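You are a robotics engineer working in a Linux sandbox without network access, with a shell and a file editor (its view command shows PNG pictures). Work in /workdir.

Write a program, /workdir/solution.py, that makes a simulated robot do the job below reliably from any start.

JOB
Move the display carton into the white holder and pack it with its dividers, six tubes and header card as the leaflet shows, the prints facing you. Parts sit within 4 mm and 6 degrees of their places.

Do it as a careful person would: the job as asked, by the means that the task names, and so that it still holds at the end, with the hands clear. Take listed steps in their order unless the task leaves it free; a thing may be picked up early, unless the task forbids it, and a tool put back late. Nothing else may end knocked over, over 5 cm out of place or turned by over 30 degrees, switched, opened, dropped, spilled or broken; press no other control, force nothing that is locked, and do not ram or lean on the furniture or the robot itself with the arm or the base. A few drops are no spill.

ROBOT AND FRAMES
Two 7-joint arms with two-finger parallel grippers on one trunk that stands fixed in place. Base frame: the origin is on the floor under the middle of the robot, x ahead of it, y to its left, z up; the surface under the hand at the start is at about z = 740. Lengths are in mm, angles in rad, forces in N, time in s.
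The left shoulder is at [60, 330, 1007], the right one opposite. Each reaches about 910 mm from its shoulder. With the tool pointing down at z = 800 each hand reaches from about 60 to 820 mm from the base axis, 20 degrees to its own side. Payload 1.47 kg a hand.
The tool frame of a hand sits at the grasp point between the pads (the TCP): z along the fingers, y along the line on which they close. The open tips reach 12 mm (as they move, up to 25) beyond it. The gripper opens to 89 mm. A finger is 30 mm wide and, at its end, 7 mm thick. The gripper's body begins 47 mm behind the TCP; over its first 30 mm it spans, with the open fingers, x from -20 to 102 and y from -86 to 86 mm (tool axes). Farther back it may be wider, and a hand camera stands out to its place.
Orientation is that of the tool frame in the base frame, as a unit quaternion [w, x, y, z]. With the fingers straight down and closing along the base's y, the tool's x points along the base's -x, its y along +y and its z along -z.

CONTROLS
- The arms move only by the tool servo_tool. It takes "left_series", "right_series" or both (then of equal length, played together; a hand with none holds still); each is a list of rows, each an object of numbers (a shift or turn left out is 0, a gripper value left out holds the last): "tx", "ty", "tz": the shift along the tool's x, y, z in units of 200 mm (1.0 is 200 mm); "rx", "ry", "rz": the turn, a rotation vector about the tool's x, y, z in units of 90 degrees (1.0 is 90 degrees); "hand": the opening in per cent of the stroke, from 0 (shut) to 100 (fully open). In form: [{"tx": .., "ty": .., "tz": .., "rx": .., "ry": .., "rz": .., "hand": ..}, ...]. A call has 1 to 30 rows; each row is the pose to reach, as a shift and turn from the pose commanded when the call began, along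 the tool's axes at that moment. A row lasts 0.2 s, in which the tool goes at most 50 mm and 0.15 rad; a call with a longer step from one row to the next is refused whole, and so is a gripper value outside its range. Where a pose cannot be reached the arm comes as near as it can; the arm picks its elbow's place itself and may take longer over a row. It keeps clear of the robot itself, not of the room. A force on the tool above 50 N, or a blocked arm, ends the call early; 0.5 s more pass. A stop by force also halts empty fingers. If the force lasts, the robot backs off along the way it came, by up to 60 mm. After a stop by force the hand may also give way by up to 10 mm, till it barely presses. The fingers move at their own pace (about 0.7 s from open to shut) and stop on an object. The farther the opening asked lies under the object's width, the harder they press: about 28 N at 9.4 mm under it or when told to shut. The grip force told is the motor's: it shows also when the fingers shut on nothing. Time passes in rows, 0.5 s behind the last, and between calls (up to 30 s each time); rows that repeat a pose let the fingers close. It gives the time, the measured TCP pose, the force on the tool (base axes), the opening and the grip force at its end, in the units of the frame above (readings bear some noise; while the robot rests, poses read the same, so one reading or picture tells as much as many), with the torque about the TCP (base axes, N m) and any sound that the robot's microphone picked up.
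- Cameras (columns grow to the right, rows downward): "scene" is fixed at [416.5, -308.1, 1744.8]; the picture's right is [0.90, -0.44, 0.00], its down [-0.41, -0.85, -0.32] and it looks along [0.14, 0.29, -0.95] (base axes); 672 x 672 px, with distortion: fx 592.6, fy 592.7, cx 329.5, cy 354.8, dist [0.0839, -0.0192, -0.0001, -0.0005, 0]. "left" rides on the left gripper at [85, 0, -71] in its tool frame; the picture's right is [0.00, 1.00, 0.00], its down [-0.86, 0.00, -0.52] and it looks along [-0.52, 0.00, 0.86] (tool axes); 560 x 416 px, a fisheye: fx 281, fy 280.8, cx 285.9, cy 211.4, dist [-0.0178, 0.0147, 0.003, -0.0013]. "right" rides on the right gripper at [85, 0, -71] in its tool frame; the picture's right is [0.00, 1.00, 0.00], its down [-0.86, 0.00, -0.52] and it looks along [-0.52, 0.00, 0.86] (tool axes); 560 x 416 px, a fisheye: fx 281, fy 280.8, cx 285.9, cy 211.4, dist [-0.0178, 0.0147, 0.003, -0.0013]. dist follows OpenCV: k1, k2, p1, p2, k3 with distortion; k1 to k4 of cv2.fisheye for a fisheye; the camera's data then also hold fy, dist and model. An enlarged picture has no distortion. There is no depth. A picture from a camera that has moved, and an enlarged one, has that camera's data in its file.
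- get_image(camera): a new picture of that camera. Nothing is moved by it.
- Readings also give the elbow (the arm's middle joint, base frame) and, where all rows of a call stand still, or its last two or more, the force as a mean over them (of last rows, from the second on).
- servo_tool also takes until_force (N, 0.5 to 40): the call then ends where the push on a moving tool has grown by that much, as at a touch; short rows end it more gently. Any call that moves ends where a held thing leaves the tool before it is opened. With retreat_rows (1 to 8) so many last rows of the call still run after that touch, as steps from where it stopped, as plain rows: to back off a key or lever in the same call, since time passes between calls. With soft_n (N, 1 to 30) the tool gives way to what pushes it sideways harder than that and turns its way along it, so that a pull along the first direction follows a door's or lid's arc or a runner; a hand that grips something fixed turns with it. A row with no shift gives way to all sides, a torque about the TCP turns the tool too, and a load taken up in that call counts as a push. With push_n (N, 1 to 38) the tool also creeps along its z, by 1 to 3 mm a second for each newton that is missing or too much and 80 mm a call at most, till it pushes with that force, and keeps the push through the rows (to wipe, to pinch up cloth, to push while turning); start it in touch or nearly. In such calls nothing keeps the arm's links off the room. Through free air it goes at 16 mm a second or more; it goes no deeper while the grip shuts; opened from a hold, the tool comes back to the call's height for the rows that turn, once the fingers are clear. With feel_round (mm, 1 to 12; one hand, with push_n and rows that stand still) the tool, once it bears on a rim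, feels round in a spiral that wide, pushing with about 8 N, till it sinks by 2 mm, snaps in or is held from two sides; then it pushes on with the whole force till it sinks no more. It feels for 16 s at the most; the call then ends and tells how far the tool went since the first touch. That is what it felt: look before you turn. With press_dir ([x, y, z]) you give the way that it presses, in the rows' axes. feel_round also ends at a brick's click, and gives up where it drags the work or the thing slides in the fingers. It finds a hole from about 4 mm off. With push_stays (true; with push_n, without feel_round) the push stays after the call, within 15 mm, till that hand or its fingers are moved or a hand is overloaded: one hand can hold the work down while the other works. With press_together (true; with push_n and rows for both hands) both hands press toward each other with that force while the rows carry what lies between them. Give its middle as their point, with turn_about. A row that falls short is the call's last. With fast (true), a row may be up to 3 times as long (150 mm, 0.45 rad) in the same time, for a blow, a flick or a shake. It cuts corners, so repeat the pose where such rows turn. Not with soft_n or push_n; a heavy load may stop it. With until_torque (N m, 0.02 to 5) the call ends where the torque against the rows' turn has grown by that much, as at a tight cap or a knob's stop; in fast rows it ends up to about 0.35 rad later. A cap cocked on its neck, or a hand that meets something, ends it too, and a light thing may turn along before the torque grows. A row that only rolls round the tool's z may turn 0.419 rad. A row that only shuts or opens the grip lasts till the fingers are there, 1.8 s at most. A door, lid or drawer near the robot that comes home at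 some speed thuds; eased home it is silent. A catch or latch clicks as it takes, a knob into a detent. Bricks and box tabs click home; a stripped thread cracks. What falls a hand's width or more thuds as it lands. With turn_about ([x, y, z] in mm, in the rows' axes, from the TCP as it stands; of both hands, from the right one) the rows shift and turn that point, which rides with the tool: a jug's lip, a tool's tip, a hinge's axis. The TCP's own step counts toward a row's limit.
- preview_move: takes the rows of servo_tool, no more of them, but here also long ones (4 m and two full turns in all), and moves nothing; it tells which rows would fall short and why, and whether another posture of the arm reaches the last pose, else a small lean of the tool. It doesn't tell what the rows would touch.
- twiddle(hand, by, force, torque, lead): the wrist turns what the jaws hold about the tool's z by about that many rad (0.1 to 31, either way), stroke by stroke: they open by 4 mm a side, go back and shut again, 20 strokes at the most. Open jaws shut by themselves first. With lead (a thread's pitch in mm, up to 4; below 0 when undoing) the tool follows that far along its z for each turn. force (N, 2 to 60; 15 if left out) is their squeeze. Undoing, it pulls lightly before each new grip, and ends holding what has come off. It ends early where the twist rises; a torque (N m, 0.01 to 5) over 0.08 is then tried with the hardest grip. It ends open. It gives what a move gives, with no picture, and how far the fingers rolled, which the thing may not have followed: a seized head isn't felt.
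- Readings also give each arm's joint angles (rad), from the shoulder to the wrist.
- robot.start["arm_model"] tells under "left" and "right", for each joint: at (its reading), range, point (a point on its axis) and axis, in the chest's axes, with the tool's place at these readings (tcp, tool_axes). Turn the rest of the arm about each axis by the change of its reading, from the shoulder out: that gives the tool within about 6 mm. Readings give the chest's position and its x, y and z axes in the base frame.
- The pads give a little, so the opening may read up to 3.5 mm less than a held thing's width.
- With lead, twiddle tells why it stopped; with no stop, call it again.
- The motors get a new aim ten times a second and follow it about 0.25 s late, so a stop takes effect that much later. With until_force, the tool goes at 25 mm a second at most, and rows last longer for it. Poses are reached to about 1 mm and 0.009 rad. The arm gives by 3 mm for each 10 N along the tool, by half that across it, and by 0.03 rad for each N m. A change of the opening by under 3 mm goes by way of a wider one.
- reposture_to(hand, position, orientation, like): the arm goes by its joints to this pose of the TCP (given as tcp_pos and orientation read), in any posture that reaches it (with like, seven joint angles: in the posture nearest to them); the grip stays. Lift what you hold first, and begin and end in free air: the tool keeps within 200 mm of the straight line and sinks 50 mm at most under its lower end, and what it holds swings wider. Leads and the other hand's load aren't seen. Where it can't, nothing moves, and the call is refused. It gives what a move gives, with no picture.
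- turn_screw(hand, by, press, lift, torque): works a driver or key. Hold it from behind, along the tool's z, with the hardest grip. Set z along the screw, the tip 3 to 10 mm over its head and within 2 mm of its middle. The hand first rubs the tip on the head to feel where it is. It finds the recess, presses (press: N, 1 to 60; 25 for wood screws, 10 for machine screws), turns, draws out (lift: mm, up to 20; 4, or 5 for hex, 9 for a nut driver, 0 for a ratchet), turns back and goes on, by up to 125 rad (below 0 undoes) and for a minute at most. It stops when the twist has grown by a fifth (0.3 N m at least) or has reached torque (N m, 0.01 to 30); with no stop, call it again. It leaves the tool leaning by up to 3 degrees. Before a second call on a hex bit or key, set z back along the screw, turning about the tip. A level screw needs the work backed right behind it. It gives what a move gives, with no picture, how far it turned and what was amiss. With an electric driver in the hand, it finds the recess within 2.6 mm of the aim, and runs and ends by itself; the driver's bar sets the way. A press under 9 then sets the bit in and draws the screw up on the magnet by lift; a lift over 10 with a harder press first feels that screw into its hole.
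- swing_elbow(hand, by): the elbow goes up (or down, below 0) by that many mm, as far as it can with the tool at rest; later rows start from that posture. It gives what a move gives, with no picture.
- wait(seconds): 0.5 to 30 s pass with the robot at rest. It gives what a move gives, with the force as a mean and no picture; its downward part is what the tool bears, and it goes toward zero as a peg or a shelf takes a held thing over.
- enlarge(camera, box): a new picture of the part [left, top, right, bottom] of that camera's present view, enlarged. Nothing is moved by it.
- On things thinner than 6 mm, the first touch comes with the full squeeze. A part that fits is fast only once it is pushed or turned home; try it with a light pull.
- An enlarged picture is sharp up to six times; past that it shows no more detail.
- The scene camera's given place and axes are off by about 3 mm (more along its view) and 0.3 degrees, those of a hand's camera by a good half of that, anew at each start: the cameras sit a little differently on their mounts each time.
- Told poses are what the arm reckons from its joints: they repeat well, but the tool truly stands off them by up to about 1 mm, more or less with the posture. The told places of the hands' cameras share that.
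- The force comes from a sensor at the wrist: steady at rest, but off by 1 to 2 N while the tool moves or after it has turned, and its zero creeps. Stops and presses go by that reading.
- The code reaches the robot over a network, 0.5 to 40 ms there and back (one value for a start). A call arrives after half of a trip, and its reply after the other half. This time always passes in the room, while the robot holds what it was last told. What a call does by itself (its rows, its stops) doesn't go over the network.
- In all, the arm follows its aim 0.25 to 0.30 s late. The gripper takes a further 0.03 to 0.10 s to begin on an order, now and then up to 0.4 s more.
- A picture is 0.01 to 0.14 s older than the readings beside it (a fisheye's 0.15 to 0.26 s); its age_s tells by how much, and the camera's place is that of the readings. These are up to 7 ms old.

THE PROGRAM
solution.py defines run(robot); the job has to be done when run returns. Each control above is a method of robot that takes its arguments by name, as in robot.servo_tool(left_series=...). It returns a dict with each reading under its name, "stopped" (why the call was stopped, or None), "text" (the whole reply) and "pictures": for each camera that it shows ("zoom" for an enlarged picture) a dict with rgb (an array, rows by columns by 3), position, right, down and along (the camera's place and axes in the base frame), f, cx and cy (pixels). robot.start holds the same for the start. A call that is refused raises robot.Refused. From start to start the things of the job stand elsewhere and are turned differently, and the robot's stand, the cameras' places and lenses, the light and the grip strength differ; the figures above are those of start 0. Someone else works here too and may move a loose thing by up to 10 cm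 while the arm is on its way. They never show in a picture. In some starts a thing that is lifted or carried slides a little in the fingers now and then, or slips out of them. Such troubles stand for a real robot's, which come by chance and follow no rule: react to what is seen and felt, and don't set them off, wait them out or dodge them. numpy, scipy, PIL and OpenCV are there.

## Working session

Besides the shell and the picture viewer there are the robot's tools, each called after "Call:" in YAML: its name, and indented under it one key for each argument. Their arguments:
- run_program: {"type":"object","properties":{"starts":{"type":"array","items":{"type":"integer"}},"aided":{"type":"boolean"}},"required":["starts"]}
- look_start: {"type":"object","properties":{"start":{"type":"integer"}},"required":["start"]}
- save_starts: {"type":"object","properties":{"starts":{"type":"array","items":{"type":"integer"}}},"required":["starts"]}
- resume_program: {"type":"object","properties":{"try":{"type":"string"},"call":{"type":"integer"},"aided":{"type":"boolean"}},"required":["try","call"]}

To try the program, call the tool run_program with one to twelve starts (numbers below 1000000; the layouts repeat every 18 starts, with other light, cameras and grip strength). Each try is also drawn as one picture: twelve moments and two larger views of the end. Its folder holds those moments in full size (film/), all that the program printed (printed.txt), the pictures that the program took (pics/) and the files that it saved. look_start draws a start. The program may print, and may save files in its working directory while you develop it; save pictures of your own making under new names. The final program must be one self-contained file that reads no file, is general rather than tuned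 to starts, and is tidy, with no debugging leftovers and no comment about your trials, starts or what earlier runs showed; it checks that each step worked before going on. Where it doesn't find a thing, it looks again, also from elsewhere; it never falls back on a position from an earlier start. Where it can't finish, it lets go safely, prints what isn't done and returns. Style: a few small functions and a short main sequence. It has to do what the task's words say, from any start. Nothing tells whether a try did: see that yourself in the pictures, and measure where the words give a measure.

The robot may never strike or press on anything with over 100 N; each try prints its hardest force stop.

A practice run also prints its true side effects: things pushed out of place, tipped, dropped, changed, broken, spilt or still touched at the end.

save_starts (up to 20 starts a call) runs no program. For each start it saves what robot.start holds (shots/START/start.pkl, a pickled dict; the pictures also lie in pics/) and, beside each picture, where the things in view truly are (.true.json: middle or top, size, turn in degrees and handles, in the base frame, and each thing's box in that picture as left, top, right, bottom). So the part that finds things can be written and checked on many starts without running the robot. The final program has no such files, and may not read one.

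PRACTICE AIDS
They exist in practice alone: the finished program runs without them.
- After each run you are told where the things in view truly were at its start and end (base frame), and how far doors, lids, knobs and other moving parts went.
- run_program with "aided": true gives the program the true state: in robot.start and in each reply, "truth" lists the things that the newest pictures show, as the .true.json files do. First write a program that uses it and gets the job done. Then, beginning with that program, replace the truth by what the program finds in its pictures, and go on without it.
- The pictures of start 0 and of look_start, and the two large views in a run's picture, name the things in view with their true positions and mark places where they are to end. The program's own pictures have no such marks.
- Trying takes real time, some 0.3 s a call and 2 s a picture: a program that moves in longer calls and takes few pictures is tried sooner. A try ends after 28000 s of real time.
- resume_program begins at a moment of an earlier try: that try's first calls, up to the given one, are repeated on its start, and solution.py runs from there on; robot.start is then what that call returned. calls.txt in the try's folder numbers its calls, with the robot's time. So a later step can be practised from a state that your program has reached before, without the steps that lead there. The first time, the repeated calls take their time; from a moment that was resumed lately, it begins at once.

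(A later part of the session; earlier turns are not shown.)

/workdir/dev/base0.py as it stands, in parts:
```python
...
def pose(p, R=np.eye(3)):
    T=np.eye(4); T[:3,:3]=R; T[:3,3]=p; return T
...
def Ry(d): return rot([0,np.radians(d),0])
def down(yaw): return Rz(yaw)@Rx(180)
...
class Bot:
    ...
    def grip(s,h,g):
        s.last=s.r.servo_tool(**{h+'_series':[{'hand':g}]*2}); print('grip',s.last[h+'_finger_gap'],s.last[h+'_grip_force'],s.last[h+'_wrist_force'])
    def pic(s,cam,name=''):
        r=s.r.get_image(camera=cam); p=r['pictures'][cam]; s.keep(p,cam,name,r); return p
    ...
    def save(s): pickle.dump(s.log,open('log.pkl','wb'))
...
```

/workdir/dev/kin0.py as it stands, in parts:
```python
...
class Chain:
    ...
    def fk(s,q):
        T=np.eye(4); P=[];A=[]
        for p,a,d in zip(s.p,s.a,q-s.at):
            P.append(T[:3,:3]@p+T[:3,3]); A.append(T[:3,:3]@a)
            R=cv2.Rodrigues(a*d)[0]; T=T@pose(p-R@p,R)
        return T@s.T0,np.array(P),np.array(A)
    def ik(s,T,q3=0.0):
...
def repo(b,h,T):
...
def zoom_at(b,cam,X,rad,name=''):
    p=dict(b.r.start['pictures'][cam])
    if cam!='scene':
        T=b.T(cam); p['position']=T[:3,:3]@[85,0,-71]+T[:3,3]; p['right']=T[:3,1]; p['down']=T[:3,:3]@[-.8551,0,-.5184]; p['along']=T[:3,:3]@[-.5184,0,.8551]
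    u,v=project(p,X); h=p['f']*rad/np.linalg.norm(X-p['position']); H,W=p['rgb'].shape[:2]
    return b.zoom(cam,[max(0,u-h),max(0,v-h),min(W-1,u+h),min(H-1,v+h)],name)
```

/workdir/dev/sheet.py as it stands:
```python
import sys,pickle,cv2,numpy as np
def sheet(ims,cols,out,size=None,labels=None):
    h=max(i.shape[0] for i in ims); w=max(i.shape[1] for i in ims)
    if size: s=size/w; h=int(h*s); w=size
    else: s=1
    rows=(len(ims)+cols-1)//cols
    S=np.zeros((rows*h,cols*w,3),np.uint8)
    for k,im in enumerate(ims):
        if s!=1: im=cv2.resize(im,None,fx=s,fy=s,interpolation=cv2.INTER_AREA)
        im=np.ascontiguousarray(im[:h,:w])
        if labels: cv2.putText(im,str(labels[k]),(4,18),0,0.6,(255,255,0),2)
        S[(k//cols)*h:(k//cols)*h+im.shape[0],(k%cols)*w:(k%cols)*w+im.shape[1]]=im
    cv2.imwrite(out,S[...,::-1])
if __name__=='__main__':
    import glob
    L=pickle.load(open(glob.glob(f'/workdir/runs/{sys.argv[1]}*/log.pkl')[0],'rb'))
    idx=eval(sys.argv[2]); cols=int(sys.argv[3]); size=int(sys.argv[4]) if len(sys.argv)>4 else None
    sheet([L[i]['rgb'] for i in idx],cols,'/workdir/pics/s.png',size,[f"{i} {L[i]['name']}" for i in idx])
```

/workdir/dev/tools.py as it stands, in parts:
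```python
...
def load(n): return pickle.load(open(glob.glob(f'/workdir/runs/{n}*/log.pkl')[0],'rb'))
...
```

View /workdir/pics/a.png

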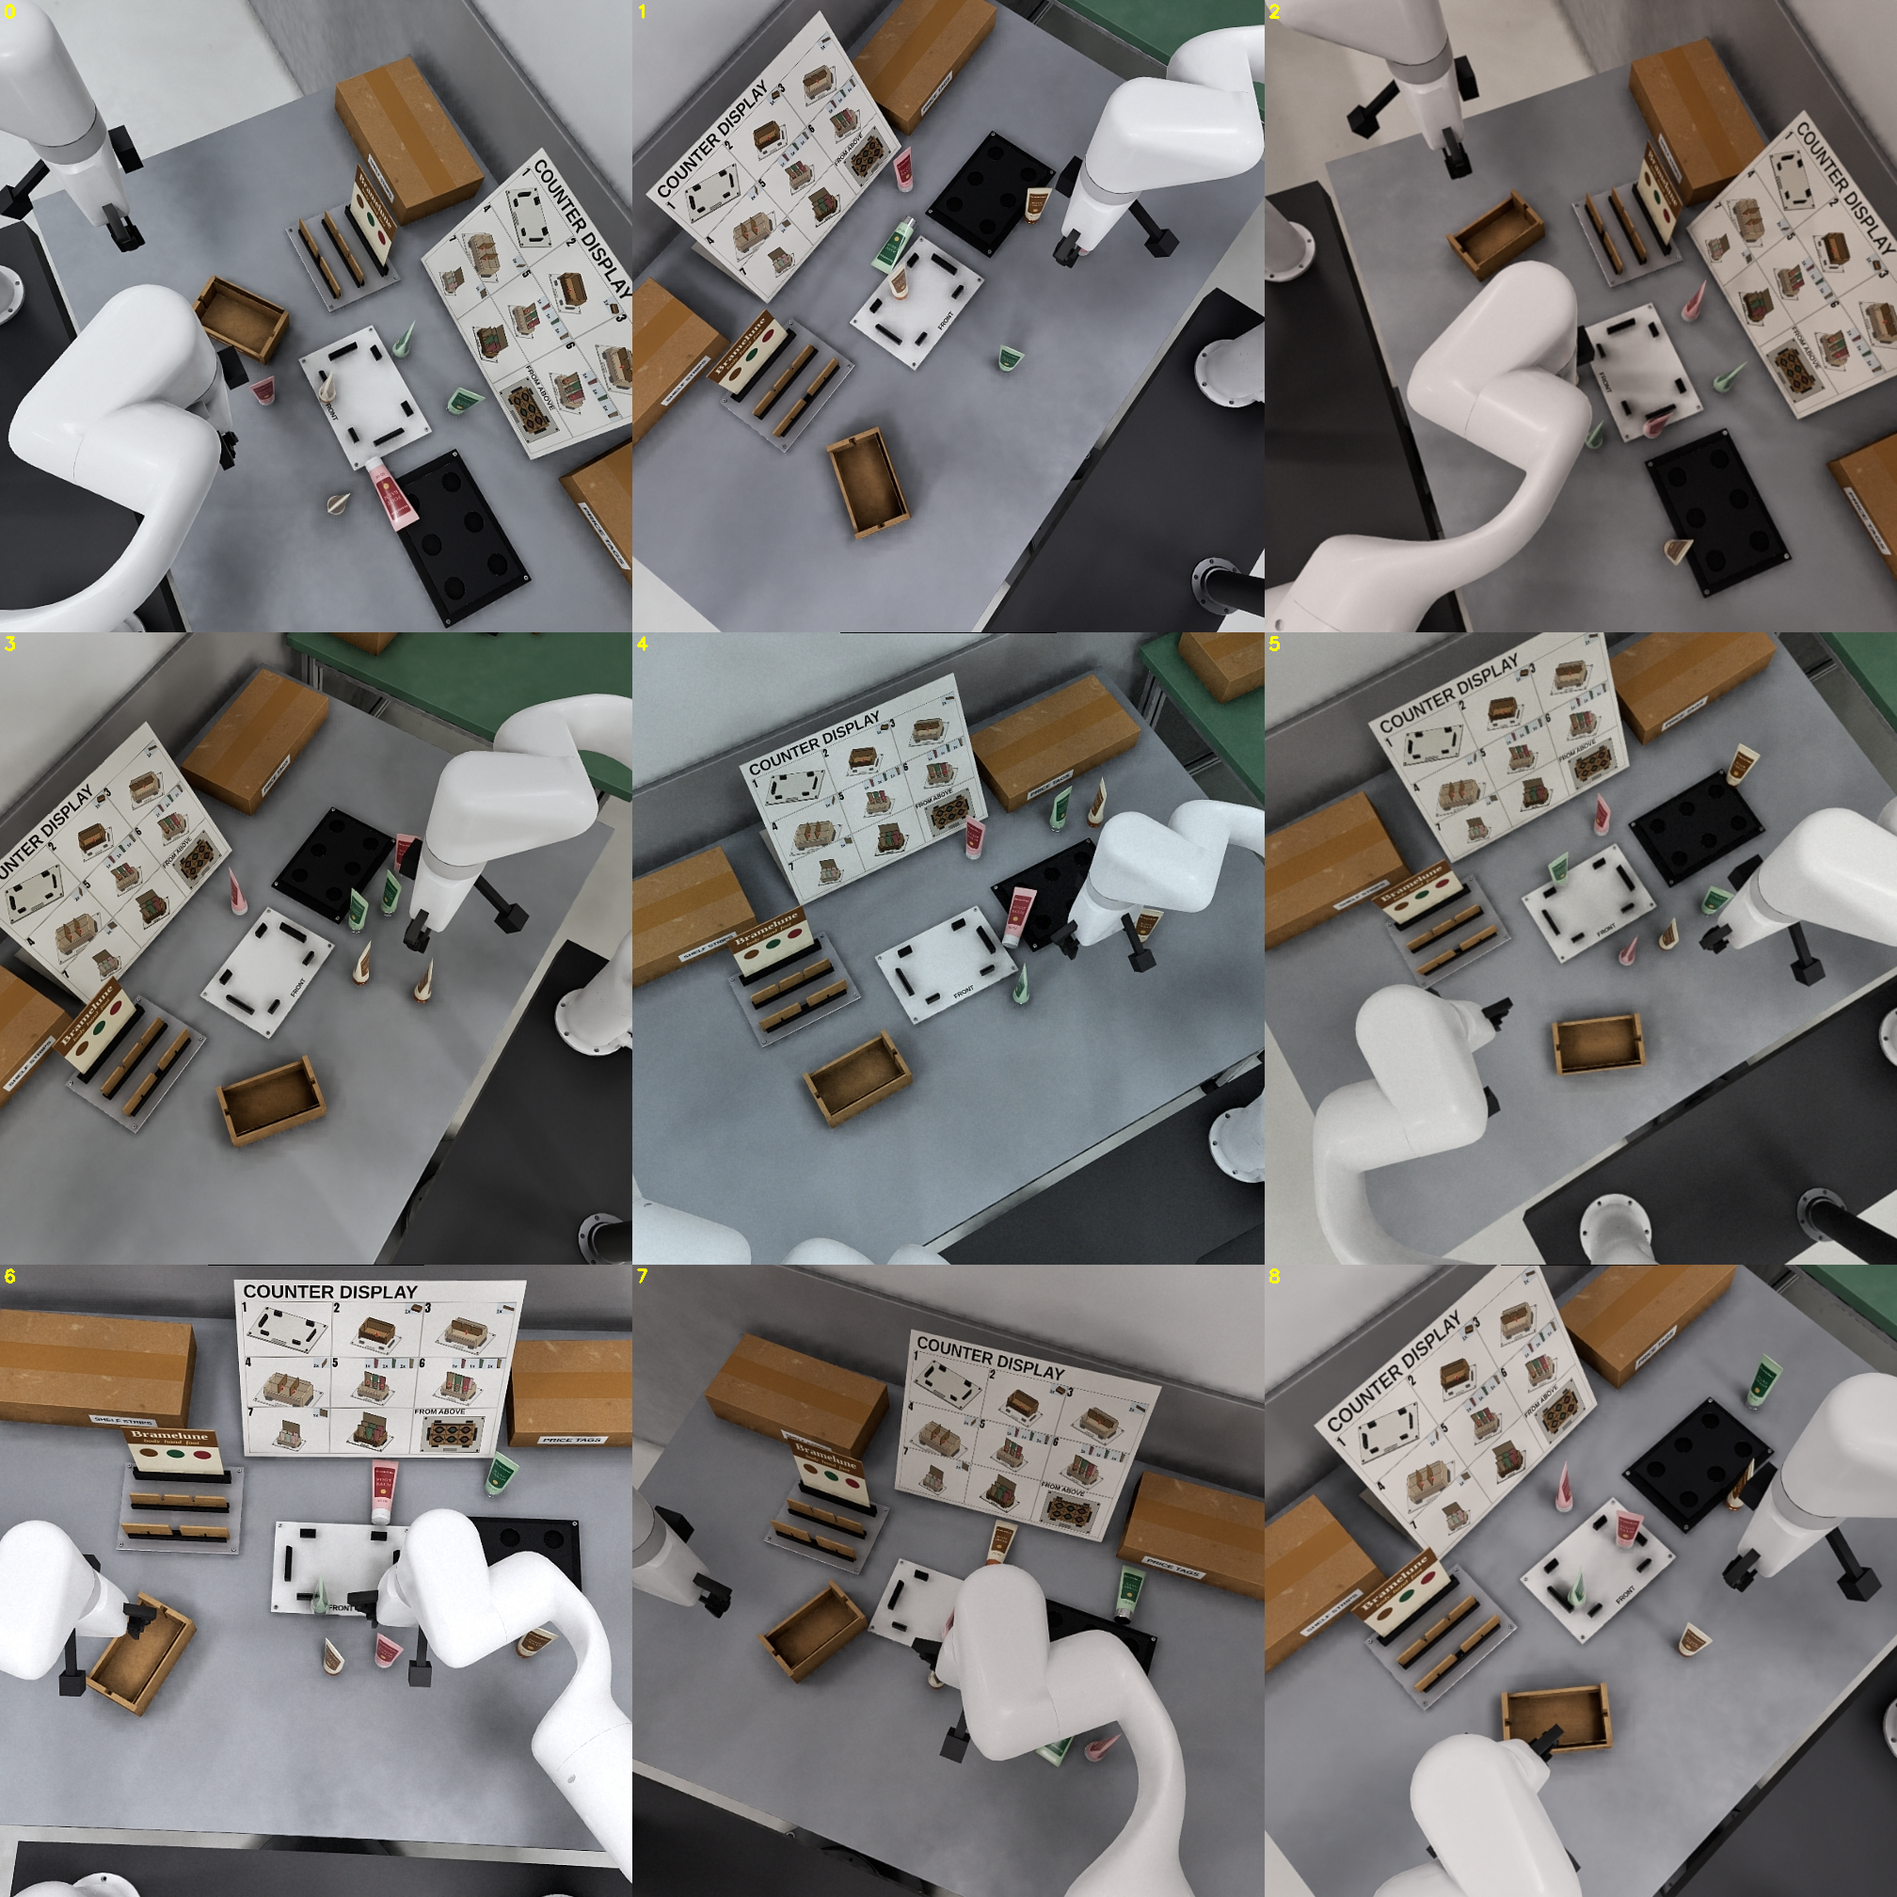

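```bash
cd /workdir/dev; cat > t1.py <<'E'
exec(open('tools.py').read()); exec(open('kin0.py').read())
S=pickle.load(open('/workdir/shots/9/start.pkl','rb'))
print(S.keys())
for h in ('left','right'):
    c=Chain(S,h); print(h,c.at,c.lo,c.hi); print(c.p,c.a)
def look(cam,target,behind):
    a=np.array(target,float)-cam; a/=np.linalg.norm(a)
    az=np.degrees(np.arctan2(a[1],a[0])); el=np.degrees(np.arccos(-a[2]))
    R=down(az+180)@Ry(31.2-el) if behind else down(az)@Ry(31.2+el)
    return pose(cam-R@[85,0,-71],R)
for h,s in (('left',1),('right',-1)):
    c=Chain(S,h)
    for T in (look(np.array([520,-50+250*s,1280.]),[560,-50+250*s,740],False),look(np.array([290,-50+380*s,1150.]),[540,-50+100*s,740],True),look(np.array([330,-50+400*s,1150.]),[560,-50+150*s,740],True)):
        q=c.ik(T); print(h,T[:3,3],T[:3,2],T[:3,:3]@[-.5184,0,.8551],q, c.fk(q)[1][3])
L=load('007')
for p in L[:30]:
    im=p['rgb'].reshape(-1,3); print(p['cam'],p['name'],p.get('model'),np.median(im,0),round(p['f']),p.get('age_s'))
E
python3 t1.py; head -c 1500 ../runs/007_start9/calls.txt; ls ../runs/007_start9 ../runs/007_start9/pics | head -30; tail -3 ../runs/007_start9/calls.txt
```

```text
dict_keys(['stopped', 'text', 'time_s', 'left_tcp_pos', 'left_orientation', 'left_wrist_force', 'left_ft_torque', 'left_finger_gap', 'left_grip_force', 'left_joint angles', 'left_elbow', 'right_tcp_pos', 'right_orientation', 'right_wrist_force', 'right_ft_torque', 'right_finger_gap', 'right_grip_force', 'right_joint angles', 'right_elbow', 'chest position', 'chest axes', 'pictures', 'arm_model'])
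left [ 1.39 -0.4  -0.97  2.16 -0.35  1.24 -2.57] [-3.05 -2.02 -3.05 -0.05 -3.05 -1.66 -3.05] [3.05 2.06 3.05 3.16 3.05 3.11 3.05]
[[  59.97  330.12 1007.1 ]
 [  59.97  330.12 1007.1 ]
 [  39.22  443.12 1276.6 ]
 [  86.83  424.23 1288.2 ]
 [ 393.3   258.16 1245.5 ]
 [ 393.3   258.16 1245.5 ]
 [ 457.21  216.88 1148.6 ]] [[ 0.    0.   -1.  ]
 [ 0.98  0.18  0.  ]
 [ 0.07 -0.39 -0.92]
 [ 0.42  0.85 -0.32]
 [-0.79  0.51  0.33]
 [ 0.54  0.84 -0.  ]
 [-0.    0.    1.  ]]
right [ 1.45 -0.38 -0.9   2.16 -0.31  1.24 -2.45] [-3.05 -2.02 -3.05 -0.05 -3.05 -1.66 -3.05] [3.05 2.06 3.05 3.16 3.05 3.11 3.05]
[[  60.23 -329.88 1007.1 ]
 [  60.23 -329.88 1007.1 ]
 [  46.98 -438.08 1279.1 ]
 [  91.47 -412.96 1291.2 ]
 [ 375.18 -209.95 1250.9 ]
 [ 375.18 -209.95 1250.9 ]
 [ 433.76 -161.53 1154.  ]] [[ 0.    0.    1.  ]
 [-0.99  0.12  0.  ]
 [-0.05 -0.37  0.93]
 [-0.53  0.8   0.29]
 [ 0.73  0.6  -0.32]
 [-0.64  0.77  0.  ]
 [-0.    0.   -1.  ]]
left [ 491.91  200.   1172.87] [ 0.58 -0.   -0.81] [ 0.07 -0.   -1.  ] [ 0.38 -0.5   0.    2.17 -0.28  0.92  0.49] [ -28.8   365.83 1288.96]
left [ 354.76  257.46 1096.99] [ 0.13 -0.15 -0.98] [ 0.45 -0.5  -0.74] [ 0.15 -0.72  0.    2.33  0.13  1.39  2.43] [ -93.17  352.47 1261.36]
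left [ 393.98  280.45 1092.25] [ 0.1  -0.11 -0.99] [ 0.43 -0.47 -0.77] [ 0.08 -0.57  0.    2.23  0.1   1.37  2.38] [ -53.04  339.01 1282.33]
right [ 491.91 -300.   1172.87] [ 0.58 -0.   -0.81] [ 0.07 -0.   -1.  ] [ 0.09 -0.59  0.    2.24 -0.07  0.88  0.12] [ -58.69 -340.77 1279.74]
right [ 354.76 -357.46 1096.99] [ 0.13  0.15 -0.98] [ 0.45  0.5  -0.74] [-0.23 -0.71  0.    2.3   0.17  1.45  2.05] [ -85.96 -295.34 1264.06]
right [ 393.98 -380.45 1092.25] [ 0.1   0.11 -0.99] [ 0.43  0.47 -0.77] [-0.24 -0.54  0.    2.2   0.13  1.41  2.06] [ -42.04 -304.85 1285.5 ]
left carton pre fisheye [132. 137. 144.] 281 0.158
left carton pre None [135. 141. 149.] 266 0.178
left carton held fisheye [137. 137. 135.] 281 0.16
left carton held None [138. 139. 145.] 266 0.17
left carton over fisheye [111. 111. 112.] 281 0.189
left carton over None [115. 116. 118.] 266 0.166
left carton done fisheye [137. 143. 146.] 281 0.161
left carton done None [138. 142. 144.] 266 0.171
left long pre fisheye [137. 143. 142.] 281 0.172
left long pre None [143. 148. 147.] 266 0.182
left long held fisheye [147. 149. 156.] 281 0.181
left long held None [143. 148. 153.] 266 0.158
left long over fisheye [115. 120. 123.] 281 0.168
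left long over None [119. 124. 127.] 266 0.188
left long done fisheye [130. 134. 137.] 281 0.18
left long done None [113. 118. 121.] 266 0.18
left short1 pre fisheye [129. 136. 141.] 281 0.168
left short1 pre None [143. 149. 153.] 266 0.168
left short1 held fisheye [155. 160. 167.] 281 0.168
left short1 held None [142. 148. 153.] 266 0.188
left short1 over fisheye [102. 108. 111.] 281 0.181
left short1 over None [128. 134. 140.] 266 0.158
left short1 done fisheye [109. 115. 119.] 281 0.175
left short1 done None [130. 137. 143.] 266 0.185
left short2 pre fisheye [147. 155. 161.] 281 0.167
left short2 pre None [149. 155. 159.] 266 0.177
left short2 held fisheye [152. 155. 160.] 281 0.166
left short2 held None [155. 161. 166.] 266 0.176
left short2 over fisheye [115. 121. 126.] 281 0.17
left short2 over None [118. 125. 131.] 266 0.18
1 2.9 s reposture_to
2 3.9 s servo_tool
3 8.7 s reposture_to
4 10.1 s servo_tool
5 10.8 s servo_tool
6 10.8 s get_image
7 10.8 s enlarge
8 12.6 s servo_tool
9 14.0 s servo_tool
10 14.9 s servo_tool
11 16.1 s servo_tool
12 17.5 s servo_tool
13 17.5 s get_image
14 17.5 s enlarge
15 20.7 s reposture_to
16 22.0 s servo_tool
17 22.9 s servo_tool
18 23.0 s get_image
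19 23.0 s enlarge
20 24.8 s servo_tool
21 26.0 s servo_tool
22 27.1 s servo_tool
23 28.2 s servo_tool
24 28.2 s get_image
25 28.3 s enlarge
26 29.5 s servo_tool
27 31.4 s reposture_to
28 32.9 s servo_tool
29 34.5 s servo_tool
30 34.5 s get_image
31 34.5 s enlarge
32 36.3 s servo_tool
33 37.5 s servo_tool
34 38.7 s servo_tool
35 39.8 s servo_tool
36 41.4 s servo_tool
37 41.4 s get_image
38 41.4 s enlarge
39 42.7 s reposture_to
40 44.0 s servo_tool
41 44.9 s servo_tool
42 44.9 s get_image
43 44.9 s enlarge
44 48.0 s servo_tool
45 49.6 s servo_tool
46 51.6 s servo_tool
47 52.7 s servo_tool
48 52.7 s get_image
49 52.7 s enlarge
50 54.4 s servo_tool
51 55.8 s reposture_to
52 57.2 s servo_tool
53 57.9 s servo_tool
54 57.9 s get_image
55 57.9 s enlarge
56 59.7 s servo_tool
57 61.1 s servo_tool
58 62.2 s servo_tool
59 63.4 s servo_tool
60 65.1 s servo_tool
61 65.1 s get_image
62 65.1 s enlarge
63 68.1 s reposture_to
64 69.3 s servo_tool
65 70.8 s servo_tool
66 70.8 s get_image
67 70.9 s enlarge
68 73.8 s servo_tool
69 75.2 s servo_tool
70 76.1 s servo_tool
71 77.9 s servo_tool
72 77.9 s get_image
73 77.9 s enlarge
74 79.3 s ser../runs/007_start9:
calls.txt
film
film.png
log.pkl
pics
printed.txt
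solution.py

../runs/007_start9/pics:
000_left.json
000_left.png
000_right.json
000_right.png
000_scene.json
000_scene.png
007_left.json
007_left.png
008_zoom.json
008_zoom.png
015_left.json
015_left.png
016_zoom.json
016_zoom.png
021_left.json
021_left.png
022_zoom.json
022_zoom.png
028_left.json
028_left.png
193 205.4 s enlarge
194 208.3 s reposture_to
195 208.3 s enlarge
```

```bash
cd /workdir/dev; cat > ex5.py <<'E'
def look(cam,target,behind):
    a=np.array(target,float)-cam; a/=np.linalg.norm(a)
    az=np.degrees(np.arctan2(a[1],a[0])); el=np.degrees(np.arccos(-a[2]))
    R=down(az+180)@Ry(31.2-el) if behind else down(az)@Ry(31.2+el)
    return pose(cam-R@[85,0,-71],R)
def run(robot):
    b=Bot(robot)
    try:
        for h,s in (('left',1),('right',-1)):
            repo(b,h,look(np.array([530,-50+250*s,1280.]),[560,-50+250*s,740],False))
            b.grip(h,60)
        for h in ('left','right'):
            b.pic(h,'top')
            T=b.T(h); zoom_at(b,h,T[:3,3]+5*T[:3,2],55,'fingers')
        zoom_at(b,'left',np.array([900,-100,870.]),260,'leaflet')
        for h,s in (('left',1),('right',-1)):
            repo(b,h,look(np.array([320,-50+400*s,1150.]),[560,-50+130*s,740],True))
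            b.grip(h,100)
        for h in ('left','right'):
            b.pic(h,'perch')
            zoom_at(b,h,np.array([620,-60,780.]),220,'perchzoom')
        b.pic('scene','scene')
    finally:
        b.save()
E
cat base0.py kin0.py ex5.py > ../solution.py
```

```text
(no output)
```

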